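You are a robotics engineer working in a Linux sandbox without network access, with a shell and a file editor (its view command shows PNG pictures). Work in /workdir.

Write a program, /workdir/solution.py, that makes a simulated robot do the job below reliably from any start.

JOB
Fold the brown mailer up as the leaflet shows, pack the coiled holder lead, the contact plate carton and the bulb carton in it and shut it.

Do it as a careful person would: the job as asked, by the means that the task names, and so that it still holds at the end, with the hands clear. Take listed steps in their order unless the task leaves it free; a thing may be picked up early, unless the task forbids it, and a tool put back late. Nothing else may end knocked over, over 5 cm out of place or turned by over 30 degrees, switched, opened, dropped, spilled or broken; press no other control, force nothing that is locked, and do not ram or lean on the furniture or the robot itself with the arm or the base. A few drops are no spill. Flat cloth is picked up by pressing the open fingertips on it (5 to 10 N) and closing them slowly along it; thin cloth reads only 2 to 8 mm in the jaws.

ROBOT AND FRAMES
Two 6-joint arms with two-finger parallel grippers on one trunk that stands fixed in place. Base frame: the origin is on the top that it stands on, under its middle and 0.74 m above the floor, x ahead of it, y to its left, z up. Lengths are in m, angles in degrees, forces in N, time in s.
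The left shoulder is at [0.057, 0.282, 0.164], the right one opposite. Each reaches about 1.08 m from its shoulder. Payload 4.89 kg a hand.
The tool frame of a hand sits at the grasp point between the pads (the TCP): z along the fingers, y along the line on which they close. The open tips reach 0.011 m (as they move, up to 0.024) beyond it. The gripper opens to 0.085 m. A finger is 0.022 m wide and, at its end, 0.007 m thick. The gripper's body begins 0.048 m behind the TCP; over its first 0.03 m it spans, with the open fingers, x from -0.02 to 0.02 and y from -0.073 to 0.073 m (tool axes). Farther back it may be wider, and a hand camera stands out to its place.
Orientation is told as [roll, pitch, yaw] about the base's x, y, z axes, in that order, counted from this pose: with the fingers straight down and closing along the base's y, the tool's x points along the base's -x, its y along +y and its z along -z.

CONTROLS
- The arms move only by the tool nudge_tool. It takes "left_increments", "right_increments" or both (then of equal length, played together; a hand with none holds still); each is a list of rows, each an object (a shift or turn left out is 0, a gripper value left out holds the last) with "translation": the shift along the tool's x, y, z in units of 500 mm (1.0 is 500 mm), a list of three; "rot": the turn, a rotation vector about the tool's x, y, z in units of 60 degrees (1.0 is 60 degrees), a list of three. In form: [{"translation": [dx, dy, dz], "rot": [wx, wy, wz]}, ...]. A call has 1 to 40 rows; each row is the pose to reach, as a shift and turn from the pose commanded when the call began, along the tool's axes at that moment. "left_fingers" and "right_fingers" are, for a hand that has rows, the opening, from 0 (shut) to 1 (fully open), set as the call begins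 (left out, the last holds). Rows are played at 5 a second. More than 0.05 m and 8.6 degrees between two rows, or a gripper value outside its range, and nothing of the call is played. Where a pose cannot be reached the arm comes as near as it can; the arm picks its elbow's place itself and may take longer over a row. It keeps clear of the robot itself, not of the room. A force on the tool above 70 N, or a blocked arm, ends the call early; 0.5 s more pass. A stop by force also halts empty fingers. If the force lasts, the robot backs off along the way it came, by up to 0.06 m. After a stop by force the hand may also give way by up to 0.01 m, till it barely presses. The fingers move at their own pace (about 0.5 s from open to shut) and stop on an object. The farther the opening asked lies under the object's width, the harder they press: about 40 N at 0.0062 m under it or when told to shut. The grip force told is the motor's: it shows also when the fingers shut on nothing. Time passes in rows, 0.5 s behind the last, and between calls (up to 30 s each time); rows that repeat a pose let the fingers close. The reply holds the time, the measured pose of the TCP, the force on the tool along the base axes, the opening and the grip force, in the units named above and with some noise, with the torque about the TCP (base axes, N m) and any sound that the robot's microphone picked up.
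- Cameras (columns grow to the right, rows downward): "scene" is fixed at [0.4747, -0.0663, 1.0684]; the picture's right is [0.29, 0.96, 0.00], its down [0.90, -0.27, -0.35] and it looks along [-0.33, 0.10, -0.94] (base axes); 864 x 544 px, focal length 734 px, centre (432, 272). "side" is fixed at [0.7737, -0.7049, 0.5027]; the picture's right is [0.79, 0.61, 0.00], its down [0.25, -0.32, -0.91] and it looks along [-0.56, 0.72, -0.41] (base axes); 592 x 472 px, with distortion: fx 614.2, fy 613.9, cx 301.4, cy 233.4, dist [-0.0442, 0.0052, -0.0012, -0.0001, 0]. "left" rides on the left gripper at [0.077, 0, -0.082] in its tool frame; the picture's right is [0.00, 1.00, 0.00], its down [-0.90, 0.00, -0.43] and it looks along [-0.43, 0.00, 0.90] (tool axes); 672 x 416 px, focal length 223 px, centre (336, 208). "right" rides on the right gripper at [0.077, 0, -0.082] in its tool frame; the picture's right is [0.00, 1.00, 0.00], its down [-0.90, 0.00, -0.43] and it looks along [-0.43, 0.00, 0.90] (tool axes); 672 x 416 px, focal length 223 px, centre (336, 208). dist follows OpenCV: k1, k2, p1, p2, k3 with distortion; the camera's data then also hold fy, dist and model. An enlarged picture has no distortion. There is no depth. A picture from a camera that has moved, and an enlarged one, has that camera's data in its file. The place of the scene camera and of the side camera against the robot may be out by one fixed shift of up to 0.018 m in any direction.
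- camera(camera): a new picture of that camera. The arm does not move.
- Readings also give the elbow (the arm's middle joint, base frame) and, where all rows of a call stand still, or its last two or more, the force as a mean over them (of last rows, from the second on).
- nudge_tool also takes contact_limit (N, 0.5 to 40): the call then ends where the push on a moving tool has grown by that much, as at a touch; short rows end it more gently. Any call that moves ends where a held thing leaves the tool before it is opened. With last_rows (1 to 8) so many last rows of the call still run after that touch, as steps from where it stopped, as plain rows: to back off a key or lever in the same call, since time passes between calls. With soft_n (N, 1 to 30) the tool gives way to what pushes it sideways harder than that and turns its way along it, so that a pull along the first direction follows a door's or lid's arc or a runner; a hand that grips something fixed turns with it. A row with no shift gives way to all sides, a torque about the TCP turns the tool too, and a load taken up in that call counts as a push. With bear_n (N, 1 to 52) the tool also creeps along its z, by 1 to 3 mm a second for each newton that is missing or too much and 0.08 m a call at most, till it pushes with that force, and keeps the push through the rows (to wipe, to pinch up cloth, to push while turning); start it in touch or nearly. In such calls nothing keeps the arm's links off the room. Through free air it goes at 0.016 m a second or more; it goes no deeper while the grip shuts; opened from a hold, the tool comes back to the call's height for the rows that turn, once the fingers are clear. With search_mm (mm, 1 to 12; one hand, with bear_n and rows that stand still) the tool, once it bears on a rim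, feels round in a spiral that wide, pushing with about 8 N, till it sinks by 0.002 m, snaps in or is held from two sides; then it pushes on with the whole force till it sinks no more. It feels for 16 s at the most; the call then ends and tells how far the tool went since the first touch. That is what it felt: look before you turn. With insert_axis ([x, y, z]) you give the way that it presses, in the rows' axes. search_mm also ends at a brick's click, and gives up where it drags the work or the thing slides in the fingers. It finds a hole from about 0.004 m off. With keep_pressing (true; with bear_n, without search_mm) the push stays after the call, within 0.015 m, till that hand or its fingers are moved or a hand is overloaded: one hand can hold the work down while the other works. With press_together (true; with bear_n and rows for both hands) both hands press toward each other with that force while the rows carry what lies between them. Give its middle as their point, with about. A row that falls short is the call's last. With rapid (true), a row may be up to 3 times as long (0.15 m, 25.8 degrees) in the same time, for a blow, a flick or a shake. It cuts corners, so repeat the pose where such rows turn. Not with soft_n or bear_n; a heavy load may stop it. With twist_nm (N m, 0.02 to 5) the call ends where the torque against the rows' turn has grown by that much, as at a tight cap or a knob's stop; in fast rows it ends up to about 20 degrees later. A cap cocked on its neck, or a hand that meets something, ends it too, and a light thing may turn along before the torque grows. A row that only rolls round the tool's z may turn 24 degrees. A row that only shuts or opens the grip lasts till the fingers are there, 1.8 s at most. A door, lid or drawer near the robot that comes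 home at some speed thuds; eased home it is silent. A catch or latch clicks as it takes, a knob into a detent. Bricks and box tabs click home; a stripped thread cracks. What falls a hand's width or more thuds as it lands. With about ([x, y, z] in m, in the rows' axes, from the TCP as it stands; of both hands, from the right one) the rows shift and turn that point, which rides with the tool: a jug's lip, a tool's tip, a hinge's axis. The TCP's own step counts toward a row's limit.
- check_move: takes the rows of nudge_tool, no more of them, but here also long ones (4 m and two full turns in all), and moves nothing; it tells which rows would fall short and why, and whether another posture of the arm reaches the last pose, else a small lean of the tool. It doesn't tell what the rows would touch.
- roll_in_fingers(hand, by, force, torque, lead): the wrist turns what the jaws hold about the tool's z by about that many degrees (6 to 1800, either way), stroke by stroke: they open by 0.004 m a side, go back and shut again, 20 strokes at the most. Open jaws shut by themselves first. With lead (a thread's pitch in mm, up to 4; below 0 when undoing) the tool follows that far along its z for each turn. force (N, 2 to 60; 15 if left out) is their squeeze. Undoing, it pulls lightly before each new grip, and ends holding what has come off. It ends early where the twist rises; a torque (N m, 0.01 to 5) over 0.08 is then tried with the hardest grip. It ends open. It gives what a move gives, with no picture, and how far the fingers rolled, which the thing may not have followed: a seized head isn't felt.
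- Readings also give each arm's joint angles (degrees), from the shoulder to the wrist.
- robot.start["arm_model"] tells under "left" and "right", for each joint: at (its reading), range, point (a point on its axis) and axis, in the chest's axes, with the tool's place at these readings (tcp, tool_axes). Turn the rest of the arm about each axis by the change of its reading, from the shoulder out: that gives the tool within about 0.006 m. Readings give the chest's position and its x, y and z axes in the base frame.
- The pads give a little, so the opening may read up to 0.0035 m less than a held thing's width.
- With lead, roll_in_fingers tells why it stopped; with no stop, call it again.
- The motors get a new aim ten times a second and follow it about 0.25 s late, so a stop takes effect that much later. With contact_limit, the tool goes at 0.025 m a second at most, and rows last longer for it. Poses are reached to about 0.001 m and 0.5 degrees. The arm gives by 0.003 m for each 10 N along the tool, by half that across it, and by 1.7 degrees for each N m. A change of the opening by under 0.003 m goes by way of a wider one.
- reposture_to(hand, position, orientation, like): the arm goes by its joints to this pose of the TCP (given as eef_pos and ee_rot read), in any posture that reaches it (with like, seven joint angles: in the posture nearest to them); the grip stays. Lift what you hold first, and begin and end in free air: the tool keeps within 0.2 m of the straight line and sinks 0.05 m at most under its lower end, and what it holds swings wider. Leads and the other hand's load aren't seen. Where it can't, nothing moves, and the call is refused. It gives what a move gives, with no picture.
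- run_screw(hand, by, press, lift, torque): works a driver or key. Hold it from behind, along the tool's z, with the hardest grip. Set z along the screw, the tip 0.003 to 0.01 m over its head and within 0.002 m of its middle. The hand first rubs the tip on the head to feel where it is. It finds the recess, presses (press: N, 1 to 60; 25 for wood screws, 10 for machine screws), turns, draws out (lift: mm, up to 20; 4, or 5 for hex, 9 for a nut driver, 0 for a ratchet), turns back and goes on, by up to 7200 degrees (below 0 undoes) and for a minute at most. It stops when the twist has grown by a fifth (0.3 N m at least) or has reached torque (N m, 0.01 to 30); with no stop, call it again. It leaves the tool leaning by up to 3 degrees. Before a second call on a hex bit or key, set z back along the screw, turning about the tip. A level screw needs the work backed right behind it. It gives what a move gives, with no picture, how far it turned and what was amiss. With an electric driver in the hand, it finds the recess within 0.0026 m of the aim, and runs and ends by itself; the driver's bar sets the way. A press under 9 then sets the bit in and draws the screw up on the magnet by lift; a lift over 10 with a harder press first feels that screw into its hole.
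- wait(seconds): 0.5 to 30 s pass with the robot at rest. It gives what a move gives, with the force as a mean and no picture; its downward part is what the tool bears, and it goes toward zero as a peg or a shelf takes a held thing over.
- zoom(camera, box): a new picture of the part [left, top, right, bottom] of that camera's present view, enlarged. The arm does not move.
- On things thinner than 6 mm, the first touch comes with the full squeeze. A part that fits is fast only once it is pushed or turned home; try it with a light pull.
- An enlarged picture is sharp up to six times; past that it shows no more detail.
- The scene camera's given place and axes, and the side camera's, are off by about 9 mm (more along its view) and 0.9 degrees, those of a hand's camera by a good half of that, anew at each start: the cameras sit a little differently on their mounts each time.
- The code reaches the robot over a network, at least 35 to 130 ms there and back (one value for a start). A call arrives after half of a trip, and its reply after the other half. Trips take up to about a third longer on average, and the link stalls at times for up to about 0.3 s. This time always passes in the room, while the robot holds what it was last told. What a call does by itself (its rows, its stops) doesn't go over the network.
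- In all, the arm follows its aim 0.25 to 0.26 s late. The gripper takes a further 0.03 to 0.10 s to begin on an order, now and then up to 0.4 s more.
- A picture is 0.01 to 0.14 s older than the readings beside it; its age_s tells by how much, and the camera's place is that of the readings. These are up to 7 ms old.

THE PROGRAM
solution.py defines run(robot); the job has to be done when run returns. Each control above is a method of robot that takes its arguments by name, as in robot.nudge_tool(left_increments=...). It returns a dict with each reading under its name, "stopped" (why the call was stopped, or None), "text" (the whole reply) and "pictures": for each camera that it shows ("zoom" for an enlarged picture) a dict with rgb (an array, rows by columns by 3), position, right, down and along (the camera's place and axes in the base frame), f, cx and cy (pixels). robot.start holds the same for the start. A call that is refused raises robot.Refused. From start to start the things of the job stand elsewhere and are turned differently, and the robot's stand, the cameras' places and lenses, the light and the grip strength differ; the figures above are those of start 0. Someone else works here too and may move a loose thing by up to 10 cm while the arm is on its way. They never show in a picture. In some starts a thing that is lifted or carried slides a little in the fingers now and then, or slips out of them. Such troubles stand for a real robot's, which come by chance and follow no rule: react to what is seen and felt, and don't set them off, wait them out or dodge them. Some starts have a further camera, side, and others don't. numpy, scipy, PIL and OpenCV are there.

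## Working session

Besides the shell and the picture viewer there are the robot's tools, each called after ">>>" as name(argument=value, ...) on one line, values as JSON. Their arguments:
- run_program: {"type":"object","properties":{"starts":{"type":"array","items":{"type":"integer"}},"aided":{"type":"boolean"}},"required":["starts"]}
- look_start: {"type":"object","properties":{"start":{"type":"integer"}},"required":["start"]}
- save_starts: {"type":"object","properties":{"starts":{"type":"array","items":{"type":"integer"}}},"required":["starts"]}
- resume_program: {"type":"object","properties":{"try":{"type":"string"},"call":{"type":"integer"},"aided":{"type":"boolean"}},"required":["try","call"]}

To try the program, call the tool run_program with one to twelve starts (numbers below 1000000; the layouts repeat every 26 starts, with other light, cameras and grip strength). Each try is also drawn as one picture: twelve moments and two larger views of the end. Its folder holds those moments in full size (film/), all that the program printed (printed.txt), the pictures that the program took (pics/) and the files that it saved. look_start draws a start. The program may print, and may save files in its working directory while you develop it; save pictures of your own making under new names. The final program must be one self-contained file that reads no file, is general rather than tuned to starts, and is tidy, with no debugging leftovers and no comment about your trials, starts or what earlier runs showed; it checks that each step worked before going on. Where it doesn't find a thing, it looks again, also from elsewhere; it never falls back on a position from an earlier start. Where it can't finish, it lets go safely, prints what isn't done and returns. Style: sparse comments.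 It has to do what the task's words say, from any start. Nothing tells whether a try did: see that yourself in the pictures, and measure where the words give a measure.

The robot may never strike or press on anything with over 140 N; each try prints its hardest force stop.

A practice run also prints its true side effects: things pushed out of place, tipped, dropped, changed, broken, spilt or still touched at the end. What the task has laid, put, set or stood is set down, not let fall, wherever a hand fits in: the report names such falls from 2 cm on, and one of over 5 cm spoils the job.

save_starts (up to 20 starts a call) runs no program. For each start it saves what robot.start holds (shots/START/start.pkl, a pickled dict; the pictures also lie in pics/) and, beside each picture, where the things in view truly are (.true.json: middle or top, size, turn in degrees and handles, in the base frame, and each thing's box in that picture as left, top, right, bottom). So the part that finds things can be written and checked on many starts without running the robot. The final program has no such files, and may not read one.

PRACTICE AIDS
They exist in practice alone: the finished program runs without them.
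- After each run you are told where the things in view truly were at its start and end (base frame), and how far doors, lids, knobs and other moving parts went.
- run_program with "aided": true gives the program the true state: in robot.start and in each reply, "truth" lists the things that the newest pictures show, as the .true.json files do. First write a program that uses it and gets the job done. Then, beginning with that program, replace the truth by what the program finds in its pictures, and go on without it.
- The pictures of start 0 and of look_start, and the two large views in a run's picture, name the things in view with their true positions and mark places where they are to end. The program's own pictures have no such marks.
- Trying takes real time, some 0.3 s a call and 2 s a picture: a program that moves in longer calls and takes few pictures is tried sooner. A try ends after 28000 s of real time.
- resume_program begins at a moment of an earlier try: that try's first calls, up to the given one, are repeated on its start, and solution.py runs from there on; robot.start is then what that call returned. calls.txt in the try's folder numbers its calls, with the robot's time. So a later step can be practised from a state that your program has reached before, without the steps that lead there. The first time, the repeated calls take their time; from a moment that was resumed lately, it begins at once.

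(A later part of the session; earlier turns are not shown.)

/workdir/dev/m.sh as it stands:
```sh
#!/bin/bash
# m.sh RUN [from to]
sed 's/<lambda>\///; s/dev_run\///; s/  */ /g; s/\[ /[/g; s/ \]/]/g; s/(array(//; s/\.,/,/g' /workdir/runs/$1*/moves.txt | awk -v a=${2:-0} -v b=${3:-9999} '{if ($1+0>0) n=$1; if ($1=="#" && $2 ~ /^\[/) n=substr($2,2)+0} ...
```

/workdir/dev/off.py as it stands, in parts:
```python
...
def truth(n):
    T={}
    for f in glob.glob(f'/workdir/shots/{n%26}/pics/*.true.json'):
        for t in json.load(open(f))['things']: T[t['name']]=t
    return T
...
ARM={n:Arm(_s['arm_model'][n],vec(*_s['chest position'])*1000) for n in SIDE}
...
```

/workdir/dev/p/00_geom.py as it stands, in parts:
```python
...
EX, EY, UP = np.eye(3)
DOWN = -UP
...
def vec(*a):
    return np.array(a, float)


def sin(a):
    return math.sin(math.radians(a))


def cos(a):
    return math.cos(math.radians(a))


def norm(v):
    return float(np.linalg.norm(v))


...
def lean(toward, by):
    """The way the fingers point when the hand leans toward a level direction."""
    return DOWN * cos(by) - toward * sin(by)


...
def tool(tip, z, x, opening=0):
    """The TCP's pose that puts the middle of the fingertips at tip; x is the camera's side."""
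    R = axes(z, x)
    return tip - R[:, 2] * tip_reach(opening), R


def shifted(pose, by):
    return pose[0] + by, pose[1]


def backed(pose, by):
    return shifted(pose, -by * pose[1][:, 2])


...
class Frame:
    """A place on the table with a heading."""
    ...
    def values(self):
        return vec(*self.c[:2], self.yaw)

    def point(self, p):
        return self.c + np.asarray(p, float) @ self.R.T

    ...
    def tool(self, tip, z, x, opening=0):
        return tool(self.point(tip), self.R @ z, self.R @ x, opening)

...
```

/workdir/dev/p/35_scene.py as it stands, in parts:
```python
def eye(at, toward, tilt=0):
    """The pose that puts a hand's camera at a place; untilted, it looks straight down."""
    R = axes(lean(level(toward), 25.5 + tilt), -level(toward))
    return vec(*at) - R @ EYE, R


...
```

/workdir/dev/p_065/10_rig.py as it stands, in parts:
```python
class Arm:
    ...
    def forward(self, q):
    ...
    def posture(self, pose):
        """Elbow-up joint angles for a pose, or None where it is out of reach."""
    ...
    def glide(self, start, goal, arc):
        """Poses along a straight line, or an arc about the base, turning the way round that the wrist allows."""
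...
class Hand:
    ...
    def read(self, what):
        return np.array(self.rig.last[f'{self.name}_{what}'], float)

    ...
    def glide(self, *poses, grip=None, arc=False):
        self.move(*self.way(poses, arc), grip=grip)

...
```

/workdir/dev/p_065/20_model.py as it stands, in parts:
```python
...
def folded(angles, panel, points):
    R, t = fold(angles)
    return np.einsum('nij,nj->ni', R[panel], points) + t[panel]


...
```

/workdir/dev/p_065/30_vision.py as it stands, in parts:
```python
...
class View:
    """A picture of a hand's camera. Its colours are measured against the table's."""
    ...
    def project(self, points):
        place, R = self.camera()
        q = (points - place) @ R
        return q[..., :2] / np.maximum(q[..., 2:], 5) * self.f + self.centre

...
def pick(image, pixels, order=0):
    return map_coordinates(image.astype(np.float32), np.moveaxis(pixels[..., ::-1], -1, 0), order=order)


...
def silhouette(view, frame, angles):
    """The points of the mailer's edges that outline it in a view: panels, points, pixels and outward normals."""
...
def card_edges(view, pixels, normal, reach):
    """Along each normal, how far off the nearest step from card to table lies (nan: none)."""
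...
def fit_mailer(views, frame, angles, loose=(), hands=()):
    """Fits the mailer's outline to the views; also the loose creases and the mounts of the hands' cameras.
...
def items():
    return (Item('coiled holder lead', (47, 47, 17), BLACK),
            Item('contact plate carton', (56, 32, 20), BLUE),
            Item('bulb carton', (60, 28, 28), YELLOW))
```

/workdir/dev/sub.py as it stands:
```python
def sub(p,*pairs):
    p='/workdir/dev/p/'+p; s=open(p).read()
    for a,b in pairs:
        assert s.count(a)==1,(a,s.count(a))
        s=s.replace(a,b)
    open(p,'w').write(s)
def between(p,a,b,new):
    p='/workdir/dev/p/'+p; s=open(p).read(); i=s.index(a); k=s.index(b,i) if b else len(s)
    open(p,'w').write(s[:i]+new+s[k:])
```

View /tmp/a.png

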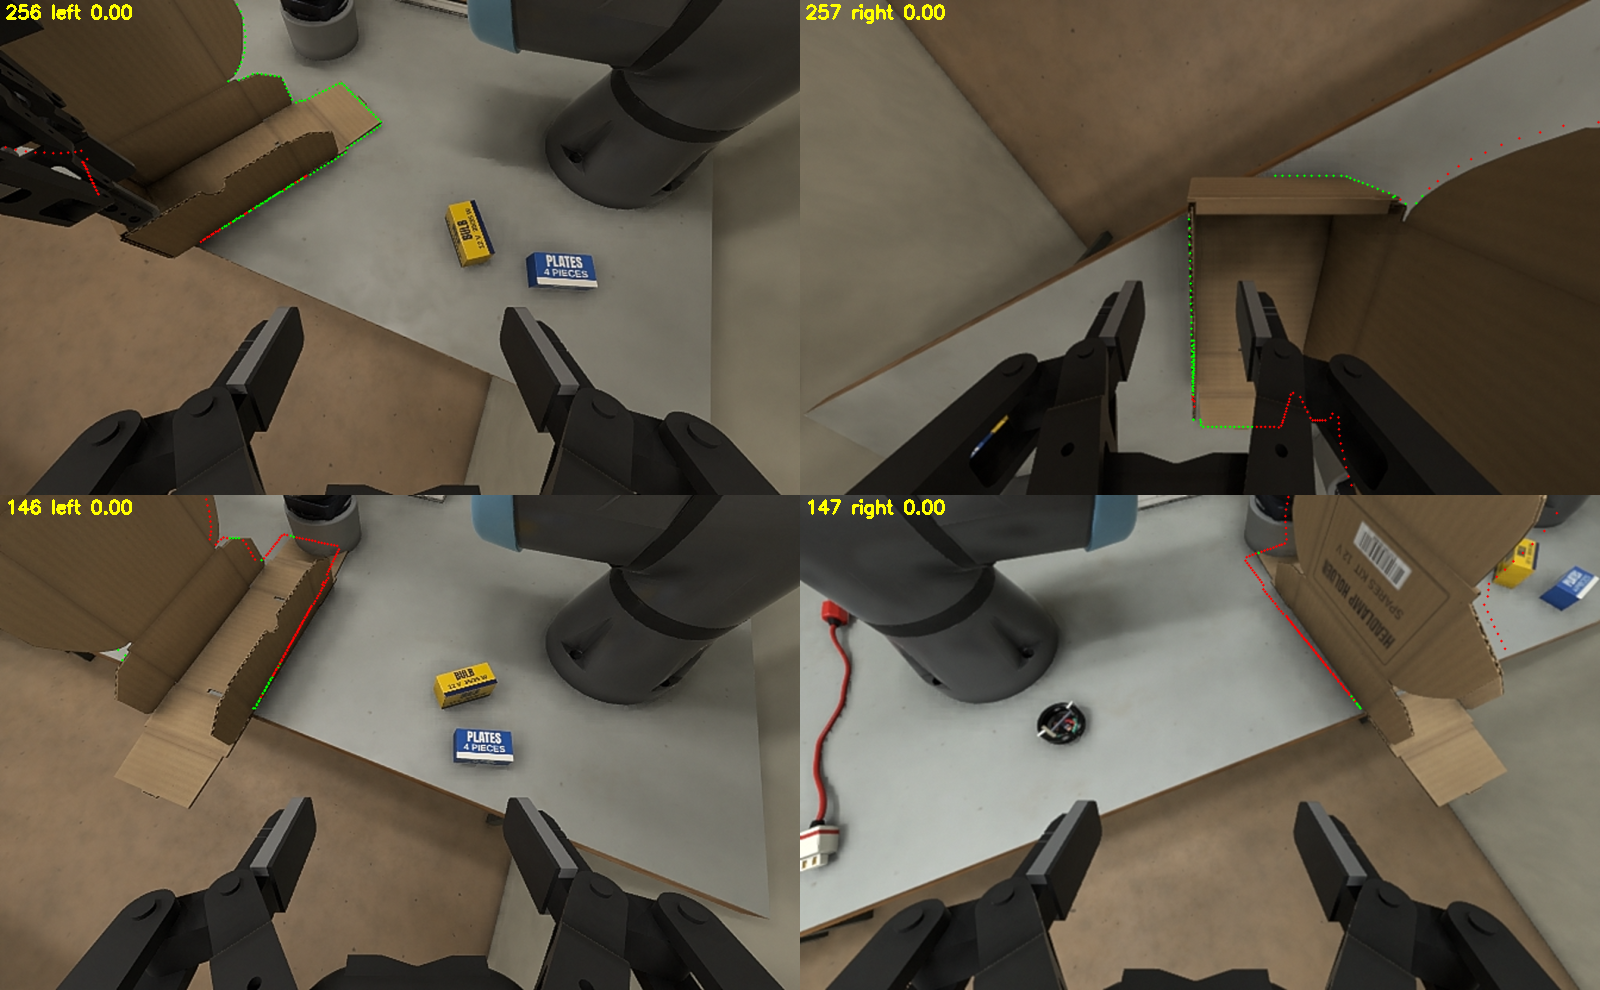

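```bash
cd /workdir && W=200 dev/m.sh 066_start5 52 90; echo; W=200 dev/m.sh 066_start7 84 110; echo;  W=200 dev/m.sh 066_start8 72 150 | cut -c1-150
```

```text
# [52] fit r2 [242.3 -51.2 -28.2] d [-0. -0.2 0.] agree 0.77 [0.1 0.2 0.1]
# true [0.242, -0.051, 0.002] -28.0
53 raise_front/take_front r [-10.9 -8.8 7.7] F[-0.3 0.5 -0.7] o69.8 g0
54 take_front/press r [-9.3 -9.9 3.2] F[0.4 -0.8 5.3] o70.3 g1
55 take_front/press r [-9.1 -9.7 3.] F[-1.1 -1.1 14.3] o71.6 g5
56 take_front/press r [-9.1 -9.2 2.8] F[-2.4 -2.4 25.] o72.1 g11
57 take_front/press r [-9.1 -8.9 2.5] F[-2.9 -3.9 33.6] o73.3 g15
58 take_front/press r [-9.1 -8.8 2.4] F[-3.3 -3.4 40.1] o73.7 g19
# [59] fit l1 [242.1 -51.8 -28.2] d [-0.2 -0.7 0.] agree 0.85 [0.3 0.4 0.1]
# true [0.243, -0.051, 0.002] -28.0
60 raise_front/take_front l [125.6 34.4 59.6] F[-0.5 -0.5 0.6] o0.2 g32 r [-9.2 -8.1 2.4] F[-3.3 -4.3 40.2] o73.7 g19
61 take_front/prise_front l [115.4 35.9 5.7] F[-0.3 -0.1 1.] o0.2 g32 r [-9.3 -8.1 2.4] F[-2.9 -3.8 39.9] o73.7 g19
62 take_front/prise_front l [115.6 35.1 1.8] F[0.4 0.3 0.1] o0.2 g31 r [-9.2 -8.2 2.4] F[-3.5 -4.1 40.2] o73.7 g19
63 take_front/prise_front l [115.5 35. 1.8] F[-0.2 0.2 0.] o0.2 g32 r [-9.2 -8.2 2.4] F[-3.4 -4. 41.3] o73.7 g19
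64 take_front/prise_front l [115.6 35.1 1.8] F[0.4 -0.6 0.3] o0.2 g32 r [-9.2 -8.2 2.4] F[-3.6 -3.7 39.5] o73.7 g19
65 take_front/prise_front l [115.6 35.1 1.8] F[-0.1 0.2 -0.2] o0.2 g31 r [-9.2 -8.2 2.4] F[-3. -3.6 40.1] o73.7 g19
66 take_front/prise_front l [115.6 35.1 1.8] F[0.2 -0.9 0.] o0.2 g31 r [-9.2 -8.2 2.4] F[-2.7 -3.4 40.2] o73.7 g19
67 take_front/prise_front l [115.5 35. 1.8] F[-0.1 -0.4 -0.6] o0.2 g32 r [-9.2 -8.2 2.4] F[-2.7 -4.1 39.3] o73.7 g19
68 take_front/prise_front l [115.6 35.1 1.8] F[0.6 -0.3 -0.4] o0.2 g31 r [-9.2 -8.2 2.4] F[-3.5 -4.1 40.5] o73.7 g18
69 take_front/prise_front l [115.6 35.1 1.8] F[0.2 -1. 0.5] o0.2 g31 r [-9.1 -8.2 2.4] F[-3.6 -3.4 40.4] o73.7 g19
#TROUBLE 2 call 69 raise_front:782/take_front:769/prise_front:753/move:261 the left hand fell short
70 withdraw/back_off r [-8.7 -7.7 8.3] F[-0.1 0.1 0.1] o85.3 g0
# [71] STOP stopped in row 1 (left hand): the arm was blocked (arm near the other arm); the commanded 
71 withdraw/back_off r [-8.7 -7.7 8.3] F[0. 0. 0.1] o85.3 g0
72 rest/rise r [-9.6 -7.7 85.] F[-0.2 -0.8 0.4] o85.3 g0
73 withdraw/rest r [-8.5 -7.6 84.8] F[-0.3 -0.4 -0.1] o85.3 g0
74 withdraw/back_off l [116. 35. 3.] F[1. 0.2 2.8] o14.1 g0
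75 withdraw/back_off l [115.9 35. 15.9] F[-0.1 -0.4 -0.7] o14.1 g0
76 rest/rise l [115.8 35.1 15.8] F[0.3 0.9 0.1] o14.1 g0
77 approach/fly r [-10.1 -10.9 60.4] F[-0.1 -0.2 0.] o69.9 g0
# [79] fit r2 [240.8 -50.4 -28.2] d [-1.3 1.4 -0.] agree 0.78 [0.1 0.2 0.1]
# true [0.241, -0.05, 0.002] -28.0
80 raise_front/take_front r [-9.3 -10.5 36.3] F[0.5 -0.1 0.4] o69.9 g0
#TROUBLE 2 call 80 raise_front:782/take_front:764/move:261 the right hand fell short
81 withdraw/back_off r [-9.2 -10.6 40.9] F[0.1 0.1 0.2] o83.9 g0
82 withdraw/back_off r [-7.7 -10.8 101.3] F[-1.7 -0. 0.4] o83.9 g0
83 withdraw/rest r [-7. -11.6 101.7] F[0.3 0.4 -0.2] o83.9 g0
84 withdraw/back_off l [117.6 34.5 16.5] F[-0.2 0.3 -0.1] o28.1 g0
85 withdraw/back_off l [117.6 34.4 28.9] F[0.8 0.6 -1.1] o28.1 g0
86 rest/rise l [117.7 34.3 65.9] F[0. 0.4 -0.5] o28.1 g0
87 approach/fly r [-7. -11.6 97.1] F[0.4 0. 0.5] o70.0 g0
#TROUBLE 2 call 87 approach:698/fly:635/glide:274/move:261 the right hand fell short
88 withdraw/back_off r [-7. -11.6 101.8] F[-0.2 0. 0.] o84.1 g0
89 withdraw/back_off r [-5.7 -11.7 141.4] F[-0.4 0. -0.5] o84.1 g0
90 withdraw/rest r [-5.9 -11.7 141.3] F[0.8 0.2 0.4] o84.1 g0

88 approach/fly r [-10.3 -9.3 58.7] F[0. 0.8 0.4] o70.2 g0
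# [90] fit r2 [156.6 50.5 33.1] d [-0.3 -0.1 -0.1] agree 0.88 [0.2 0.2 0.]
# true [0.157, 0.05, 0.002] 33.0
91 raise_front/take_front r [-10.7 -10. 8.4] F[0.4 0.2 0.1] o70.2 g0
92 take_front/press r [-9. -10.9 3.2] F[-1. 0.3 4.1] o70.8 g1
93 take_front/press r [-8.6 -10. 3.] F[-3.7 -0.5 12.9] o72.0 g5
94 take_front/press r [-8.5 -10.5 2.7] F[-4.7 -1.1 22.] o72.7 g10
95 take_front/press r [-8.4 -10.4 2.5] F[-3.6 -1.6 29.1] o74.4 g15
96 take_front/press r [-8.3 -10.2 2.3] F[-8.5 -2. 38.7] o74.8 g19
# [97] fit l1 [156.6 50.2 33.4] d [-0. -0.3 0.3] agree 0.92 [0.2 0.2 0.1]
# true [0.158, 0.05, 0.002] 33.0
98 raise_front/take_front l [124.3 34.4 59.9] F[0.9 -0.5 -0.3] o0.1 g22 r [-8. -9.8 2.2] F[-5.3 -1.7 37.7] o74.8 g19
99 take_front/prise_front l [116. 34.1 4.1] F[0.8 -0.5 -1.2] o0.1 g21 r [-8.1 -9.4 2.1] F[-6.2 -1.8 38.6] o74.8 g19
100 take_front/prise_front l [115.4 34.7 0.8] F[-0.1 0.6 0.3] o0.1 g22 r [-8.1 -9.3 2.1] F[-5.5 -2.5 37.1] o74.8 g19
101 take_front/prise_front l [115.2 34.7 0.] F[-0.6 -0.2 0.4] o0.1 g22 r [-8.1 -9.4 2.1] F[-5.8 -1.6 38.3] o74.8 g19
102 take_front/prise_front l [115.6 35.6 -0.1] F[-0.1 0.7 -0.5] o0.1 g22 r [-8.1 -9.4 2.1] F[-5.8 -2.1 37.9] o74.8 g19
103 take_front/prise_front l [114.6 35.1 0.8] F[0.3 -0.5 0.] o0.1 g22 r [-8.1 -9.4 2.1] F[-5.7 -1.4 37.5] o74.8 g20
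104 take_front/prise_front l [112.4 35. 1.7] F[0.7 0.7 2.2] o0.1 g22 r [-8.1 -9.4 2.1] F[-5.5 -1.6 37.8] o74.8 g19
105 take_front/prise_front l [112.2 34.9 1.2] F[2.9 0. 5.] o0.1 g22 r [-8.1 -9.4 2.1] F[-5.8 -1.9 37.7] o74.8 g20
106 take_front/prise_front l [107.8 34.8 2.5] F[5.3 -0.4 8.6] o0.1 g21 r [-8.1 -9.4 2.1] F[-5.7 -1.9 37.8] o74.8 g19
107 take_front/prise_front l [102.6 34.7 2.8] F[4.5 -0.2 8.2] o0.1 g17 r [-8.1 -9.4 2.1] F[-5.6 -1.5 37.7] o74.8 g18
#TROUBLE 2 call 107 raise_front:782/take_front:769/prise_front:752 the edge of the front wall is not felt
108 withdraw/back_off l [102.7 34.7 3.5] F[0.8 -0.3 1.4] o13.5 g0 r [-8.1 -9.4 2.1] F[-5.6 -1.7 37.5] o74.8 g19
109 withdraw/back_off l [99.6 35.8 59.7] F[0.5 -0.5 -0.6] o13.9 g0 r [-8. -9.3 2.1] F[-5.5 -2.3 38.6] o74.8 g19
110 rest/rise l [99.7 35.9 85.3] F[-0.6 0.4 -0.1] o13.9 g0 r [-8. -9.4 2.1] F[-5.4 -2. 38.1] o74.8 g18

# [73] fit r2 [216.7 -7.5 4.] d [-0. 0.2 -0.] agree 0.87 [0.1 0.2 0.1]
# true [0.217, -0.008, 0.002] 4.0
74 raise_front/take_front r [-9.5 -10.2 7.6] F[-0.3 -0.7 0.3] o69.9 g0
75 take_front/press r [-10.4 -9.5 3.1] F[-1.2 -0.8 5.7] o70.4 g1
76 take_front/press r [-10.4 -9.2 3.] F[-4.2 -0.5 14.4] o71.6 g6
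77 take_front/press r [-10.3 -8.6 2.8] F[-3.9 -1.4 24.9] o72.2 g11
78 take_front/press r [-10.3 -8.6 2.6] F[-5.3 -3.1 35.8] o72.4 g16
# [79] fit l1 [217. -7.4 4.1] d [0.3 0.1 0.1] agree 0.85 [0.2 0.3 0.1]
# true [0.217, -0.008, 0.002] 4.0
80 raise_front/take_front l [124.5 34.7 60.3] F[0.2 -0.1 0.5] o0.0 g34 r [-10.5 -8.7 2.6] F[-5.7 -3. 35.7] o72.4 g16
81 take_front/prise_front l [115.3 34.6 5.4] F[-0.6 0.8 0.1] o0.0 g35 r [-10.5 -8.7 2.6] F[-5.3 -2.3 34.9] o72.4 g16
82 take_front/prise_front l [115.7 35.3 0.3] F[-0.1 -0.1 -0.1] o0.0 g34 r [-10.4 -8.8 2.6] F[-5. -3.1 36.1] o72.4 g16
83 take_front/prise_front l [114.5 35.1 0.3] F[0.2 -0.2 0.1] o0.0 g35 r [-10.4 -8.8 2.6] F[-4.8 -3. 35.9] o72.4 g16
84 take_front/prise_front l [112.7 35.6 0.5] F[1.5 0.7 0.2] o0.0 g34 r [-10.4 -8.8 2.6] F[-5. -2.8 35.8] o72.4 g16
85 take_front/prise_front l [112.2 35.6 0.7] F[5.9 2.7 -0.2] o0.0 g34 r [-10.4 -8.8 2.6] F[-5. -3. 35.8] o72.4 g16
86 take_front/prise_front l [111.5 35.5 1.3] F[13.3 3.3 0.4] o0.0 g34 r [-10.4 -8.8 2.6] F[-5. -2.9 35.3] o72.4 g16
87 take_front/prise_front l [106.5 35.2 3.9] F[0.1 -0. -0.2] o0.0 g35 r [-10.5 -8.7 2.6] F[-5.2 -2.7 35.5] o72.4 g17
88 take_front/prise_front l [105.9 34.4 8.2] F[0.2 0.3 0.2] o0.0 g35 r [-10.4 -8.8 2.6] F[-5. -2.9 36.] o72.4 g16
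89 take_front/prise_front l [102.4 35.4 15.1] F[-0.2 0. 0.] o0.0 g34 r [-10.4 -8.7 2.6] F[-4.9 -2.7 35.3] o72.4 g16
90 take_front/prise_front l [99.4 34.4 21.7] F[-0.2 0.2 0.2] o0.0 g34 r [-10.4 -8.8 2.6] F[-4.9 -2.5 35.6] o72.4 g16
91 take_front/prise_front l [93.4 35.7 30.2] F[0.3 -0. 0.1] o0.0 g35 r [-10.4 -8.7 2.6] F[-5. -2.7 35.6] o72.4 g16
92 take_front/prise_front l [83.1 34.6 37.4] F[0. -0. -0.3] o0.0 g35 r [-10.3 -8.7 2.6] F[-4.4 -2.7 35.9] o72.4 g16
93 take_front/prise_front l [118.1 35.1 49.8] F[1.3 0.2 -0.1] o0.0 g35 r [-10.3 -8.7 2.6] F[-4.5 -2.5 35.7] o72.4 g16
94 raise_front/take_front l [111.3 34.5 43.4] F[-0.2 -0.6 -0.1] o28.0 g0 r [-10.3 -8.7 2.6] F[-5.2 -2.9 35.7] o72.4 g16
95 raise_front/take_front l [56.1 35.3 28.5] F[0.4 1.2 0.] o28.0 g0 r [-10.3 -8.7 2.6] F[-4.8 -2.5 35.1] o72.4 g16
96 raise_front/take_front l [63.8 35.2 19.6] F[0.8 0.3 -0.2] o0.0 g34 r [-10.3 -8.7 2.6] F[-4.3 -3.1 35.7] o72.4 g16
97 take_front/pinch l [64.7 35. 20.7] F[-0.3 0. 0.2] o0.0 g35 r [-10.3 -8.7 2.6] F[-4.5 -2.8 35.4] o72.4 g16
#TROUBLE 2 call 97 raise_front:782/take_front:777/pinch:719 the card is not between the fingers
98 withdraw/back_off l [65. 35.2 20.8] F[-0.3 0. 0.] o13.8 g0 r [-10.2 -8.7 2.6] F[-4.6 -2.5 35.5] o72.4 g16
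99 withdraw/back_off l [98.6 35.5 70.5] F[-0.1 -0.6 0.7] o13.8 g0 r [-10.2 -8.7 2.6] F[-4.9 -2.2 35.5] o72.4 g16
100 rest/rise l [98.5 35.3 85.2] F[-0.7 0.4 0.1] o13.8 g0 r [-10.2 -8.6 2.6] F[-4.7 -2.5 35.6] o72.4 g16
101 withdraw/rest l [150.8 262.4 148.2] F[-0. -0.3 -0.1] o84.7 g0 r [-10.2 -8.6 2.6] F[-4.6 -3. 35.1] o72.4 g16
102 withdraw/back_off r [-9.5 -8.1 8.7] F[0.3 0.2 -0.] o85.3 g0
103 withdraw/back_off r [-10.3 -10.4 53.7] F[-0.4 -0.5 0.] o85.3 g0
104 rest/rise r [-10.8 -10.8 84.9] F[0.1 1.4 -0.6] o85.3 g0
105 withdraw/rest r [112.6 -266. 151.4] F[-0.3 0. 0.1] o85.3 g0
106 approach/fly r [-11.8 -9.7 59.4] F[-0.4 0. 0.5] o70.4 g0
# [108] fit r2 [217.2 -7.4 4.1] d [0.2 -0. -0.] agree 0.81 [0.1 0.3 0.1]
# true [0.218, -0.007, 0.002] 4.0
109 raise_front/take_front r [-9. -10.4 8.4] F[0.1 -1.1 0.2] o70.4 g0
110 take_front/press r [-9.7 -9.8 3.3] F[-1.5 -0.1 6.1] o70.8 g1
111 take_front/press r [-9.5 -9.8 3.] F[-3.4 -0.5 14.7] o70.8 g6
112 take_front/press r [-9.7 -9.3 2.5] F[-6.1 -1.4 25.3] o72.0 g10
113 take_front/press r [-9.6 -9.4 2.3] F[-7.8 -3.7 36.8] o73.0 g17
# [114] fit l1 [217.2 -7.1 4.1] d [-0. 0.3 0.] agree 0.87 [0.2 0.3 0.1]
# true [0.218, -0.007, 0.002] 4.0
115 raise_front/take_front l [125.2 35.1 60.4] F[0.2 -0.5 0.5] o0.2 g32 r [-9.4 -9.7 2.3] F[-6.5 -4.2 36.7] o73.0 g17
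116 take_front/prise_front l [115.4 34.5 4.8] F[0.2 -0.4 0.3] o0.2 g33 r [-9.4 -9.7 2.3] F[-6.7 -3. 36.6] o73.0 g17
117 take_front/prise_front l [116.1 35.4 0.6] F[0.6 0.1 -0.4] o0.2 g33 r [-9.4 -9.7 2.3] F[-7.1 -3.4 36.1] o73.0 g17
118 take_front/prise_front l [115.1 35.3 0.6] F[0.4 -0.6 0.2] o0.2 g33 r [-9.3 -9.7 2.3] F[-7.4 -3.9 36.8] o73.0 g17
119 take_front/prise_front l [115.3 35. -0.2] F[0.2 -0.1 0.6] o0.2 g33 r [-9.3 -9.7 2.3] F[-7.7 -4.1 36.5] o73.0 g17
120 take_front/prise_front l [114.4 34.9 0.2] F[-0.1 -0.2 0.] o0.2 g33 r [-9.3 -9.7 2.3] F[-6.5 -3.5 36.2] o73.0 g17
121 take_front/prise_front l [112.8 35.1 1.3] F[0.6 0.9 1.6] o0.2 g32 r [-9.2 -9.7 2.3] F[-6.4 -3.4 36.5] o73.0 g17
122 take_front/prise_front l [112.2 34.7 1.5] F[2.3 1.6 5.7] o0.2 g32 r [-9.2 -9.7 2.3] F[-6.4 -3.5 36.1] o73.0 g17
123 take_front/prise_front l [107.3 34.2 2.6] F[3.9 0.7 6.5] o0.2 g33 r [-9.2 -9.7 2.3] F[-6.8 -3.7 36.5] o73.0 g17
124 take_front/prise_front l [102. 34. 2.7] F[3.3 -0.6 5.4] o0.2 g33 r [-9.2 -9.7 2.3] F[-7. -3.4 36.4] o73.0 g17
#TROUBLE 2 call 124 raise_front:782/take_front:769/prise_front:752 the edge of the front wall is not felt
125 withdraw/back_off l [102.2 33.8 3.4] F[0.4 0. 1.1] o14.1 g0 r [-9.2 -9.7 2.3] F[-6.5 -3.8 36.3] o73.0 g17
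126 withdraw/back_off l [99.9 35.2 60.8] F[0.2 -0.1 0.1] o14.1 g0 r [-9.2 -9.7 2.3] F[-5.8 -3.9 35.5] o73.0 g18
127 rest/rise l [101.1 34.6 84.5] F[0.3 0.4 -0.5] o14.1 g0 r [-8.8 -9.7 2.5] F[-7.1 -4.8 37.1] o73.0 g17
128 withdraw/rest l [150.5 262.2 150.7] F[0.5 -0.8 0.7] o85.1 g0 r [-8.7 -9.6 2.5] F[-5.6 -4.9 36.1] o73.0 g18
129 withdraw/back_off r [-8.6 -9.2 8.4] F[0.1 0.3 -0.1] o84.7 g0
130 withdraw/back_off r [-9.8 -10.9 54.] F[0.5 -0. 0.8] o84.7 g0
131 rest/rise r [-10.3 -11.5 84.9] F[0. 0.2 -0.4] o84.7 g0
132 withdraw/rest r [113.1 -266.2 148.8] F[0.3 0.3 0.9] o84.7 g0
133 approach/fly r [-11. -10.3 59.6] F[0.3 0.3 0.] o70.0 g0
# [135] fit r2 [218. -7.1 4.] d [0.8 0. -0.1] agree 0.88 [0.1 0.1 0.1]
# true [0.218, -0.007, 0.002] 4.0
136 raise_front/take_front r [-9.4 -9.8 7.1] F[0.2 -0.2 0.] o70.0 g0
137 take_front/press r [-9.7 -9.6 3.3] F[1.1 0.2 3.] o70.0 g1
138 take_front/press r [-9.8 -9.4 3.] F[0.7 -1.4 13.2] o71.3 g5
139 take_front/press r [-9.8 -9.8 2.7] F[-1.6 -2.3 22.6] o71.9 g10
140 take_front/press r [-9.5 -9.4 2.6] F[-4.4 -3.1 33.3] o72.4 g14
141 take_front/press r [-9.5 -9.3 2.4] F[-5.4 -4.1 38.3] o73.1 g18
# [142] fit l1 [217.8 -6.6 4.1] d [-0.2 0.5 0.1] agree 0.87 [0.2 0.3 0.1]
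# true [0.218, -0.007, 0.002] 4.0
143 raise_front/take_front l [126.2 34.6 60.3] F[0.2 0.5 -0.8] o0.2 g34 r [-9.2 -9.8 2.5] F[-4.9 -3.7 38.7] o73.1 g18
144 take_front/prise_front l [115.5 35.9 4.4] F[-0.2 0. 0.3] o0.2 g34 r [-9.2 -9.8 2.4] F[-4.3 -3.2 38.1] o73.1 g18
145 take_front/prise_front l [115.7 34.3 0.5] F[0. -1. -0.5] o0.2 g35 r [-9.2 -9.8 2.4] F[-4.5 -4. 38.7] o73.1 g18
146 take_front/prise_front l [115.8 34.9 0.3] F[0.1 0.1 0.1] o0.2 g34 r [-9.1 -9.8 2.4] F[-5.8 -3.3 38.8] o73.1 g18
147 take_front/prise_front l [113.9 35.2 0.1] F[0. -0. 0.1] o0.2 g35 r [-9.1 -9.8 2.4] F[-5.1 -4. 38.6] o73.1 g18
148 take_front/prise_front l [113.2 34.8 0.4] F[0.9 0. -0.1] o0.2 g35 r [-9.1 -9.8 2.4] F[-4.7 -4. 38.3] o73.1 g18
149 take_front/prise_front l [112.4 34.9 1.4] F[6.2 -0.8 -0.3] o0.2 g34 r [-9.1 -9.8 2.4] F[-4.8 -4. 38.] o73.1 g18
150 take_front/prise_front l [111.5 34.9 1.6] F[12.9 1.9 -0.1] o0.2 g34 r [-9.2 -9.8 2.4] F[-4.9 -3.9 38.5] o73.1 g18
```

```bash
cd /workdir && cat >> dev/off.py <<'EOF'
def skeleton(h,pose):
    q=ARM[h].posture(pose)
    if q is None: return None
    _,_,p,d=ARM[h].forward(q)
    pts=[p[1],p[2],p[3],p[4],p[5],backed(pose,100)[0]]
    return np.concatenate([np.linspace(a,b,12) for a,b in zip(pts,pts[1:])])
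def gap(pl,pr):
    a,b=skeleton('left',pl),skeleton('right',pr)
    if a is None or b is None: return -1,0,0
    D=np.linalg.norm(a[:,None]-b[None],axis=2); i,k=np.unravel_index(D.argmin(),D.shape)
    return D.min(),i/12,k/12
EOF
cat > /tmp/t.py <<'EOF'
exec(open('/workdir/dev/off.py').read())
print(ARM['left'].points, ARM['left'].dirs)
for n in range(26):
    T=truth(n); m=T['brown mailer']; f=Frame(m['centre'][0]*1000,m['centre'][1]*1000,m['yaw']-90)
    out=[]
    for px,ln in ((-10,0),(-20,15),(-20,25)):
        pin=f.tool(vec(px,-10,3),lean(-EX,ln),-EX,70)
        out.append('%.0f %.0f w%.0f'%(gap(f.tool(vec(112,35,0),DOWN,EY),pin)[0],gap(f.tool(vec(89,35,46),DOWN,EY),pin)[0],norm((backed(pin,242)[0]-ARM['right'].base)[:2])))
    print(n,f.values().round(),' | '.join(out), gap(f.tool(vec(115.5,35,1.8),DOWN,EY),f.tool(vec(-9,-8,3),DOWN,-EX,70)))
EOF
python3 /tmp/t.py; W=200 dev/m.sh 066_start4 255 270
```

```text
[[ 60.1 420.1 164. ]
 [ 89.5 285.3 164. ]
 [ 98.4 421.3 587.4]
 [481.  504.8 570.4]
 [508.1 380.7 570.4]
 [605.8 402.  470.4]] [[ 0.    0.   -1.  ]
 [-0.21  0.98  0.  ]
 [-0.21  0.98  0.  ]
 [ 0.21 -0.98  0.  ]
 [ 0.98  0.21  0.  ]
 [ 0.    0.    1.  ]]
0 [179. -65.  32.] 130 109 w360 | 168 155 w305 | 187 176 w278 (np.float64(131.68044639330046), np.float64(4.166666666666667), np.float64(3.9166666666666665))
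1 [170. -16. -16.] 118 109 w409 | 159 155 w419 | 183 172 w430 (np.float64(119.47425769286583), np.float64(3.5833333333333335), np.float64(3.9166666666666665))
2 [246.  24.   8.] 123 109 w468 | 167 155 w434 | 187 176 w420 (np.float64(124.80383423394493), np.float64(3.6666666666666665), np.float64(3.9166666666666665))
3 [197.  97.  21.] 126 109 w521 | 168 155 w480 | 187 176 w462 (np.float64(126.85654168408443), np.float64(3.6666666666666665), np.float64(3.9166666666666665))
4 [259. -23.   4.] 124 109 w430 | 167 155 w397 | 187 176 w385 (np.float64(125.07676687085788), np.float64(3.6666666666666665), np.float64(3.9166666666666665))
5 [242. -51. -28.] 110 109 w402 | 149 155 w413 | 170 164 w425 (np.float64(111.79071258374826), np.float64(3.5), np.float64(3.9166666666666665))
6 [195. -16.  29.] 130 109 w412 | 168 155 w359 | 187 176 w334 (np.float64(131.68019751044432), np.float64(4.166666666666667), np.float64(3.9166666666666665))
7 [157.  50.  33.] 130 109 w466 | 168 155 w415 | 187 176 w391 (np.float64(131.7077026207041), np.float64(4.166666666666667), np.float64(3.9166666666666665))
8 [217.  -8.   4.] 124 109 w428 | 168 155 w402 | 187 176 w394 (np.float64(125.80504089222306), np.float64(3.6666666666666665), np.float64(3.9166666666666665))
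9 [158. -27. -11.] 122 109 w395 | 164 155 w400 | 187 176 w409 (np.float64(122.83926824532288), np.float64(3.5833333333333335), np.float64(3.9166666666666665))
10 [199. -47.  36.] 130 109 w384 | 168 155 w323 | 187 176 w292 (np.float64(131.67949990986412), np.float64(4.166666666666667), np.float64(3.9166666666666665))
11 [183.  -3.  11.] 128 109 w421 | 168 155 w393 | 187 176 w382 (np.float64(129.01457675887517), np.float64(3.75), np.float64(3.9166666666666665))
12 [159. -15.   6.] 127 109 w404 | 168 155 w386 | 187 176 w383 (np.float64(128.71806930359506), np.float64(3.75), np.float64(3.9166666666666665))
13 [157. -20.  19.] 130 109 w398 | 168 155 w363 | 187 176 w349 (np.float64(131.59039896315753), np.float64(3.8333333333333335), np.float64(3.9166666666666665))
14 [237.  -2.  27.] 130 109 w440 | 168 155 w384 | 187 176 w357 (np.float64(131.3603209389452), np.float64(3.8333333333333335), np.float64(3.9166666666666665))
15 [156. -44.   1.] 127 109 w376 | 168 155 w365 | 187 176 w365 (np.float64(128.27715726586092), np.float64(3.75), np.float64(3.9166666666666665))
16 [157. -97. -23.] 119 109 w328 | 160 155 w348 | 172 157 w365 (np.float64(120.01993364217915), np.float64(3.5833333333333335), np.float64(3.9166666666666665))
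17 [236.   9.  -9.] 117 109 w452 | 158 155 w442 | 182 176 w442 (np.float64(118.52894814605092), np.float64(3.5), np.float64(3.9166666666666665))
18 [150.  33.  31.] 130 109 w448 | 168 155 w400 | 187 176 w378 (np.float64(131.70076223488203), np.float64(4.166666666666667), np.float64(3.9166666666666665))
19 [154. -21.   8.] 128 109 w397 | 168 155 w377 | 187 176 w372 (np.float64(129.587456668705), np.float64(3.75), np.float64(3.9166666666666665))
20 [150.  29.  14.] 128 109 w445 | 168 155 w418 | 187 176 w409 (np.float64(129.72150108402676), np.float64(3.75), np.float64(3.9166666666666665))
21 [221.   4.  30.] 130 109 w439 | 168 155 w383 | 187 176 w355 (np.float64(131.70323307039033), np.float64(4.166666666666667), np.float64(3.9166666666666665))
22 [201. -84.  11.] 129 109 w350 | 168 155 w315 | 187 176 w302 (np.float64(130.73126911848817), np.float64(3.8333333333333335), np.float64(3.9166666666666665))
23 [159.  49.  13.] 127 109 w466 | 168 155 w440 | 187 176 w431 (np.float64(128.38505169084414), np.float64(3.75), np.float64(3.9166666666666665))
24 [264.   7.  -6.] 117 109 w460 | 158 155 w442 | 182 176 w437 (np.float64(118.90246902212805), np.float64(3.5833333333333335), np.float64(3.9166666666666665))
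25 [216.  16.  28.] 130 109 w449 | 168 155 w395 | 187 176 w369 (np.float64(131.457810681529), np.float64(3.8333333333333335), np.float64(3.9166666666666665))
255 close_side/seat_tab l [6. 121.7 16.5] F[2.2 -11.7 0.8] o85.3 g2 r [50.4 -42.9 25.4] F[-1.8 12. -1.5] o3.4 g34
# [256] heard: click
256 seat_tab/press l [6.5 121.4 14.1] F[2.3 -12.4 8.5] o85.3 g3 r [50.5 -43. 25.1] F[-1.5 12.5 -2.4] o3.4 g34
257 seat_tab/press l [6.7 121.8 12.1] F[0.8 -12.7 14.] o85.3 g2 r [50.6 -42.9 25.3] F[-1.4 12.5 -1.9] o3.4 g33
258 seat_tab/press l [6.9 121.3 10.3] F[-0.5 -13.8 20.7] o85.3 g3 r [50.5 -43. 25.3] F[-1.2 12.3 -2.] o3.4 g34
259 seat_tab/press l [6.8 120.9 9.5] F[-4.2 -16.1 30.] o85.3 g4 r [50.4 -42.9 25.5] F[-1.1 11.7 -1.5] o3.4 g34
260 close_side/seat_tab l [6.4 111.2 16.1] F[-0.1 -1.2 0.] o84.8 g0
261 close_side/seat_tab l [5.2 108.7 80.4] F[0.5 0.4 1.] o84.8 g0
262 seat_tab/rest l [-209.2 201.5 150.4] F[-0.1 -0.3 -0.1] o84.8 g0
# [264] fit r2 [270.9 -15. -62.1] d [-0.3 -0.3 -0.6] agree 0.59 [0.2 0.5 0.3] front=90 back=85 lid=-22 fe-=90 be-=89 outer-=90 top-=90 inner-=90 fe+=90 be+=90 outer+=90 top+=90 inner+=90
# true [0.271, -0.015, 0.002] -62.0 lfe=89 F=90 lt=87 li=92 lo=90 lbe=89 B=84 rfe=89 ri=87 rt=92
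# [264] fit r2 [270.9 -15. -62.] d [0. 0. -1.6] agree 0.60 [0.2 0.4 0.2] front=90 back=85 lid=-22 fe-=90 be-=89 outer-=90 top-=90 inner-=90 fe+=90 be+=90 outer+=90 top+=90 inner+=90
# true [0.271, -0.015, 0.002] -62.0 lfe=89 F=90 lt=87 li=92 lo=90 lbe=89 B=84 rfe=89 ri=87 rt=92
#== 8 bend the first wing at call 264
# [265] STOP stopped in row 12 (left hand): the arm was blocked (forearm on something outside); the com
265 fold_wing/fly l [-150.7 163.6 249.7] F[-0.1 -0. 0.6] o51.9 g0
#TROUBLE 8 call 265 fold_wing:951/fly:635/glide:274/move:256 the left hand was stopped in row 12 (left hand): the arm was blocked (forearm on something outside)
266 withdraw/rest l [-211. 200. 149.8] F[-0.5 -0.5 0.1] o84.7 g0
267 withdraw/back_off r [51.2 -45.3 25.6] F[0.1 -0. 0.1] o17.0 g0
268 withdraw/back_off r [51.3 -46.3 85.5] F[-0.2 0.5 -0.6] o17.0 g0
269 withdraw/rest r [257.5 -47.6 149.8] F[0.1 0.3 0.2] o84.9 g0
270 approach/fly r [51.4 -44.8 88.9] F[0.7 0.7 0.2] o44.7 g0
```

```bash
cd /workdir && cat > /tmp/t.py <<'EOF'
exec(open('/workdir/dev/off.py').read())
A=ARM['left']
for edge in (285,351,365):
    box=Frame(edge-80,-15,-62); side=1; wide=52
    def at(out, x, tilt=0, offset=wide / 2, opening=wide):
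        tip = (x - offset * cos(tilt), side * (out - offset * sin(tilt)), 99)
        return box.tool(vec(*tip), vec(sin(tilt), -side * cos(tilt), 0), UP, opening)
    def rolled(a):
        crease, r = np.interp(a, [-25, 0, 80, 135], [-70, -49, -47, -60]), np.interp(a, [0, 90], [37, 35])
        return at(72.3 + r * cos(a) + 1.5 * sin(a), crease + r * sin(a) - 1.5 * cos(a), np.interp(a, [0, 90, 130], [40, 10, 0]), wide / 2 + np.interp(a, [50, 110], [6.5, 0]))
    rest=eye((360,270,270),22,20); goal=shifted(rolled(-25), box.R @ (side * 70 * EY))
    up=lambda p: shifted(p,(255-p[0][2])*UP)
    print('edge',edge)
    for p in [rest,up(rest)]+A.glide(up(rest),up(goal),False)+[goal,rolled(-25),rolled(0),rolled(45),rolled(90),rolled(135),at(150,-68,0,-14,28)]:
        q=A.posture(p); P=A.forward(q)[2]
        print(p[0].round(), q.round(), 'elbow',P[2].round(),'fore',P[3].round(), 'w', P[4].round())
    if edge==351: break
EOF
python3 /tmp/t.py | tail -18; grep -l . runs/066_start4/film/* | head -20
```

```text
[332. 114.  99.] [  7.  37. 103.  51.  55.   0.] elbow [315. 383. 502.] fore [561. 354. 199.] w [546. 228. 199.]
edge 351
[356. 268. 158.] [ -6.   4. 115.  75.  79.  11.] elbow [ 91. 416. 588.] fore [432. 452. 397.] w [445. 326. 397.]
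[356. 268. 255.] [ -6.  -1. 105.  60.  79.  11.] elbow [ 53. 412. 589.] fore [432. 452. 495.] w [445. 326. 495.]
[357. 255. 255.] [ -8.   2. 105.  55.  73.  10.] elbow [ 73. 415. 589.] fore [446. 466. 479.] w [463. 340. 479.]
[358. 242. 255.] [-10.   4. 105.  52.  68.   8.] elbow [ 89. 418. 588.] fore [454. 480. 460.] w [476. 355. 460.]
[359. 228. 255.] [-11.   6. 107.  48.  62.   6.] elbow [102. 421. 587.] fore [457. 493. 439.] w [482. 368. 439.]
[359. 215. 255.] [-13.   7. 109.  45.  57.   5.] elbow [110. 424. 586.] fore [455. 504. 416.] w [483. 380. 416.]
[360. 202. 255.] [-14.   7. 112.  42.  51.   3.] elbow [115. 427. 586.] fore [446. 512. 394.] w [478. 389. 394.]
[361. 188. 255.] [-16.   8. 115.  39.  45.   2.] elbow [116. 429. 585.] fore [433. 518. 374.] w [468. 396. 374.]
[362. 175. 255.] [-17.   7. 119.  36.  39.  -0.] elbow [113. 429. 586.] fore [416. 521. 355.] w [453. 399. 355.]
[362. 175.  99.] [-17.  26. 126.  62.  39.  -0.] elbow [241. 468. 546.] fore [416. 521. 199.] w [453. 399. 199.]
[300. 142.  99.] [-14.  21. 136.  67.  36.  -0.] elbow [211. 452. 560.] fore [360. 489. 199.] w [391. 366. 199.]
[321. 112.  99.] [ -8.  23. 131.  65.  30.   0.] elbow [229. 438. 554.] fore [393. 462. 199.] w [412. 336. 199.]
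[333.  88.  99.] [  1.  30. 118.  58.  36.   0.] elbow [273. 411. 532.] fore [481. 408. 199.] w [479. 281. 199.]
[328.  67.  99.] [  9.  35. 107.  53.  43.   0.] elbow [302. 377. 511.] fore [537. 341. 199.] w [519. 216. 199.]
[303.  70.  99.] [ 12.  36. 105.  52.  50.   0.] elbow [306. 360. 506.] fore [544. 308. 199.] w [517. 184. 199.]
[398. 114.  99.] [ 6. 43. 92. 45. 56.  0.] elbow [348. 383. 475.] fore [625. 354. 199.] w [612. 228. 199.]
runs/066_start4/film/00_0s.png
runs/066_start4/film/01_26s.png
runs/066_start4/film/02_50s.png
runs/066_start4/film/03_68s.png
runs/066_start4/film/04_93s.png
runs/066_start4/film/05_117s.png
runs/066_start4/film/06_148s.png
runs/066_start4/film/07_209s.png
runs/066_start4/film/08_305s.png
runs/066_start4/film/09_358s.png
runs/066_start4/film/10_448s.png
runs/066_start4/film/11_518s.png
```

```bash
cd /workdir && cat > /tmp/e.py <<'EOF'
exec(open('/workdir/dev/sub.py').read())
between('30_vision.py','def fit_mailer(','class Item:','''def fit_mailer(views, frame, angles, hands=()):
    """Fits the mailer's outline to the views; with it the creases that can give and the mounts of these hands' cameras.

    Gives the frame, the angles, the share of the outline that agrees and the frame's uncertainty.
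    """
    loose = [name for name in angles if name[0] not in ('outer', 'top', 'inner')]
    start = np.concatenate([frame.values(), [angles[name] for name in loose], np.zeros(6 * len(hands))])

    def unpack(x):
        for hand, mount in zip(hands, x[3 + len(loose):].reshape(-1, 6)):
            hand.mount = mount.copy()
        return Frame(*x[:3]), {**angles, **dict(zip(loose, x[3:]))}

    def misses(x, seen):
        frame, angles = unpack(x)
        return np.concatenate([np.sum((view.project(frame.point(folded(angles, panel, points))) - target) * weight, axis=1)
                               for view, panel, points, target, weight in seen])

    def cost(x, seen, spread, soft):
        return np.concatenate([(x - start) / spread, soft * np.arcsinh(misses(x, seen) / soft)])

    x = start
    for reach, give in ((12, 0.1), (8, 0.5), (5, 3), (3, 3), (2, 3)):
        seen, clear = [], 0
        for view in views:
            frame, bent = unpack(x)
            panel, points, pixels, normal = silhouette(view, frame, bent)
            off = card_edges(view, pixels, normal, reach)
            ok = ~np.isnan(off)
            near = np.maximum(1, 200 / np.linalg.norm(frame.point(folded(bent, panel, points)) - view.place, axis=1))
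            seen.append((view, panel[ok], points[ok], (pixels + off[:, None] * normal)[ok], (normal / near[:, None])[ok]))
            known = view.card | view.table
            clear += np.sum(pick(known, pixels - 4 * normal) * pick(known, pixels + 4 * normal))
        spread = np.concatenate([[15, 15, 8], [give] * len(loose), [4, 4, 4, 0.6, 0.6, 0.6] * len(hands)])
        fit = least_squares(cost, x, args=(seen, spread, reach / 5), x_scale=spread, max_nfev=15)
        x = fit.x
    agree = np.sum(np.abs(misses(x, seen)) < 1.3) / max(clear, 40)
    doubt = np.sqrt(np.diag(np.linalg.pinv(fit.jac.T @ fit.jac))[:3])
    return *unpack(x), agree, doubt


''')
EOF
python3 /tmp/e.py
cat > dev/fit_eval.py <<'EOF'
"""fit_eval.py RUNS : refit all logged tracking views with nominal angles"""
exec(open('/workdir/dev/off.py').read())
import re, multiprocessing as mp
def view_of(s):
    rig=types.SimpleNamespace(edge=s['edge'],hands=[types.SimpleNamespace(arm=a) for a in ARM.values()]); h=types.SimpleNamespace(name=s['hand'],mount=s['mount'],cast=s['cast'])
    return View(rig,s['pic'],h)
def nominal(A):
    N={}
    for k,v in A.items():
        n=k if isinstance(k,str) else k[0]
        N[k]={'front':88,'back':83 if A.get('lid',0)<45 else 89,'lid':0 if v<45 else 90,'wing':92 if v>45 else -3,'tuck':50 if v<70 else 90}.get(n,90)
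    if 'back' in N:
        for s in (1,-1): N.setdefault(('wing',s),-3)
    return N
def one(run):
    D=pickle.load(open(run+'/dev.pkl','rb')); S=D['shots']; out=[]; done=set()
    for l in open(run+'/log.txt'):
        m=re.match(r'\s+\[(\d+)\] fit ([lr])(\d)',l)
        if not m or int(m[3])>3 or (m[1],m[3]) in done: continue
        done.add((m[1],m[3]))
        n=int(m[1]); ss=[s for s in S if s['n']<=n][-int(m[3]):]
        if ss[-1]['box'] is None: continue
        T={}
        for s in ss: T.update(s['truth'])
        t0=time.time(); f,a,ag,db=fit_mailer([view_of(s) for s in ss],Frame(*ss[0]['box']),nominal(ss[0]['angles']))
        t=T.get('brown mailer'); 
        e=f.values()-vec(t['centre'][0]*1000,t['centre'][1]*1000,t['yaw']-90) if t else np.zeros(3); e[2]=(e[2]+180)%360-180
        da={k:a[k]-T[v]['now'] for k,v in (('front','brown mailer front wall'),('back','brown mailer back wall'),('lid','brown mailer lid')) if k in a and v in T}
        out.append((os.path.basename(run),n,len(ss),e,ag,db,da,time.time()-t0))
    return out
if __name__=='__main__':
    runs=[r for p in sys.argv[1:] for r in sorted(glob.glob('/workdir/runs/%s*'%p))]
    R=[x for o in mp.Pool(8).map(one,runs) for x in o]
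    for r in R:
        if r[4]<0.68 or norm(r[3][:2])>2.6 or abs(r[3][2])>1.5 or any(abs(v)>7 for v in r[6].values()) or not np.all(r[5]<[1.2,1.2,.7]): print(*r[:4],'%.2f'%r[4],r[5],{k:round(v) for k,v in r[6].items()})
    print(len(R),'fits; rms',np.sqrt(np.mean([r[3]**2 for r in R],0)),'agree pct',np.percentile([r[4] for r in R],[0,5,25,50]),'t',np.mean([r[7] for r in R]))
EOF
nproc; OMP_NUM_THREADS=1 python3 dev/fit_eval.py 065 066
```

```text
2
065_start11 110 1 [-0.36  1.68  0.81] 0.66 [0.51 0.43 0.19] {'front': 2}
065_start2 91 1 [-2.27  1.49  0.67] 0.68 [0.51 0.41 0.19] {'front': 3}
065_start2 103 2 [-0.38  1.67  0.95] 0.67 [0.3  0.26 0.15] {'front': 3, 'back': -1, 'lid': 0}
066_start3 229 2 [0.36 0.08 0.07] 0.61 [0.2  0.35 0.19] {'front': -2, 'back': 2, 'lid': 1}
066_start4 155 1 [-2.32  0.15  0.7 ] 0.65 [0.49 0.38 0.17] {'front': 2}
066_start4 167 2 [ 0.01 -0.24  0.48] 0.65 [0.32 0.24 0.15] {'front': 3, 'back': -1, 'lid': 0}
066_start4 176 2 [ 0.49 -1.28  0.42] 0.68 [0.22 0.25 0.1 ] {'front': 0, 'back': -2, 'lid': 2}
066_start6 120 1 [-3.21  1.14  1.09] 0.62 [0.5  0.37 0.17] {'front': 2}
066_start8 176 1 [-2.74  1.29  0.75] 0.73 [0.53 0.41 0.19] {'front': 2}
205 fits; rms [0.87 0.83 0.35] agree pct [0.61 0.7  0.82 0.88] t 1.160145051304887
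```

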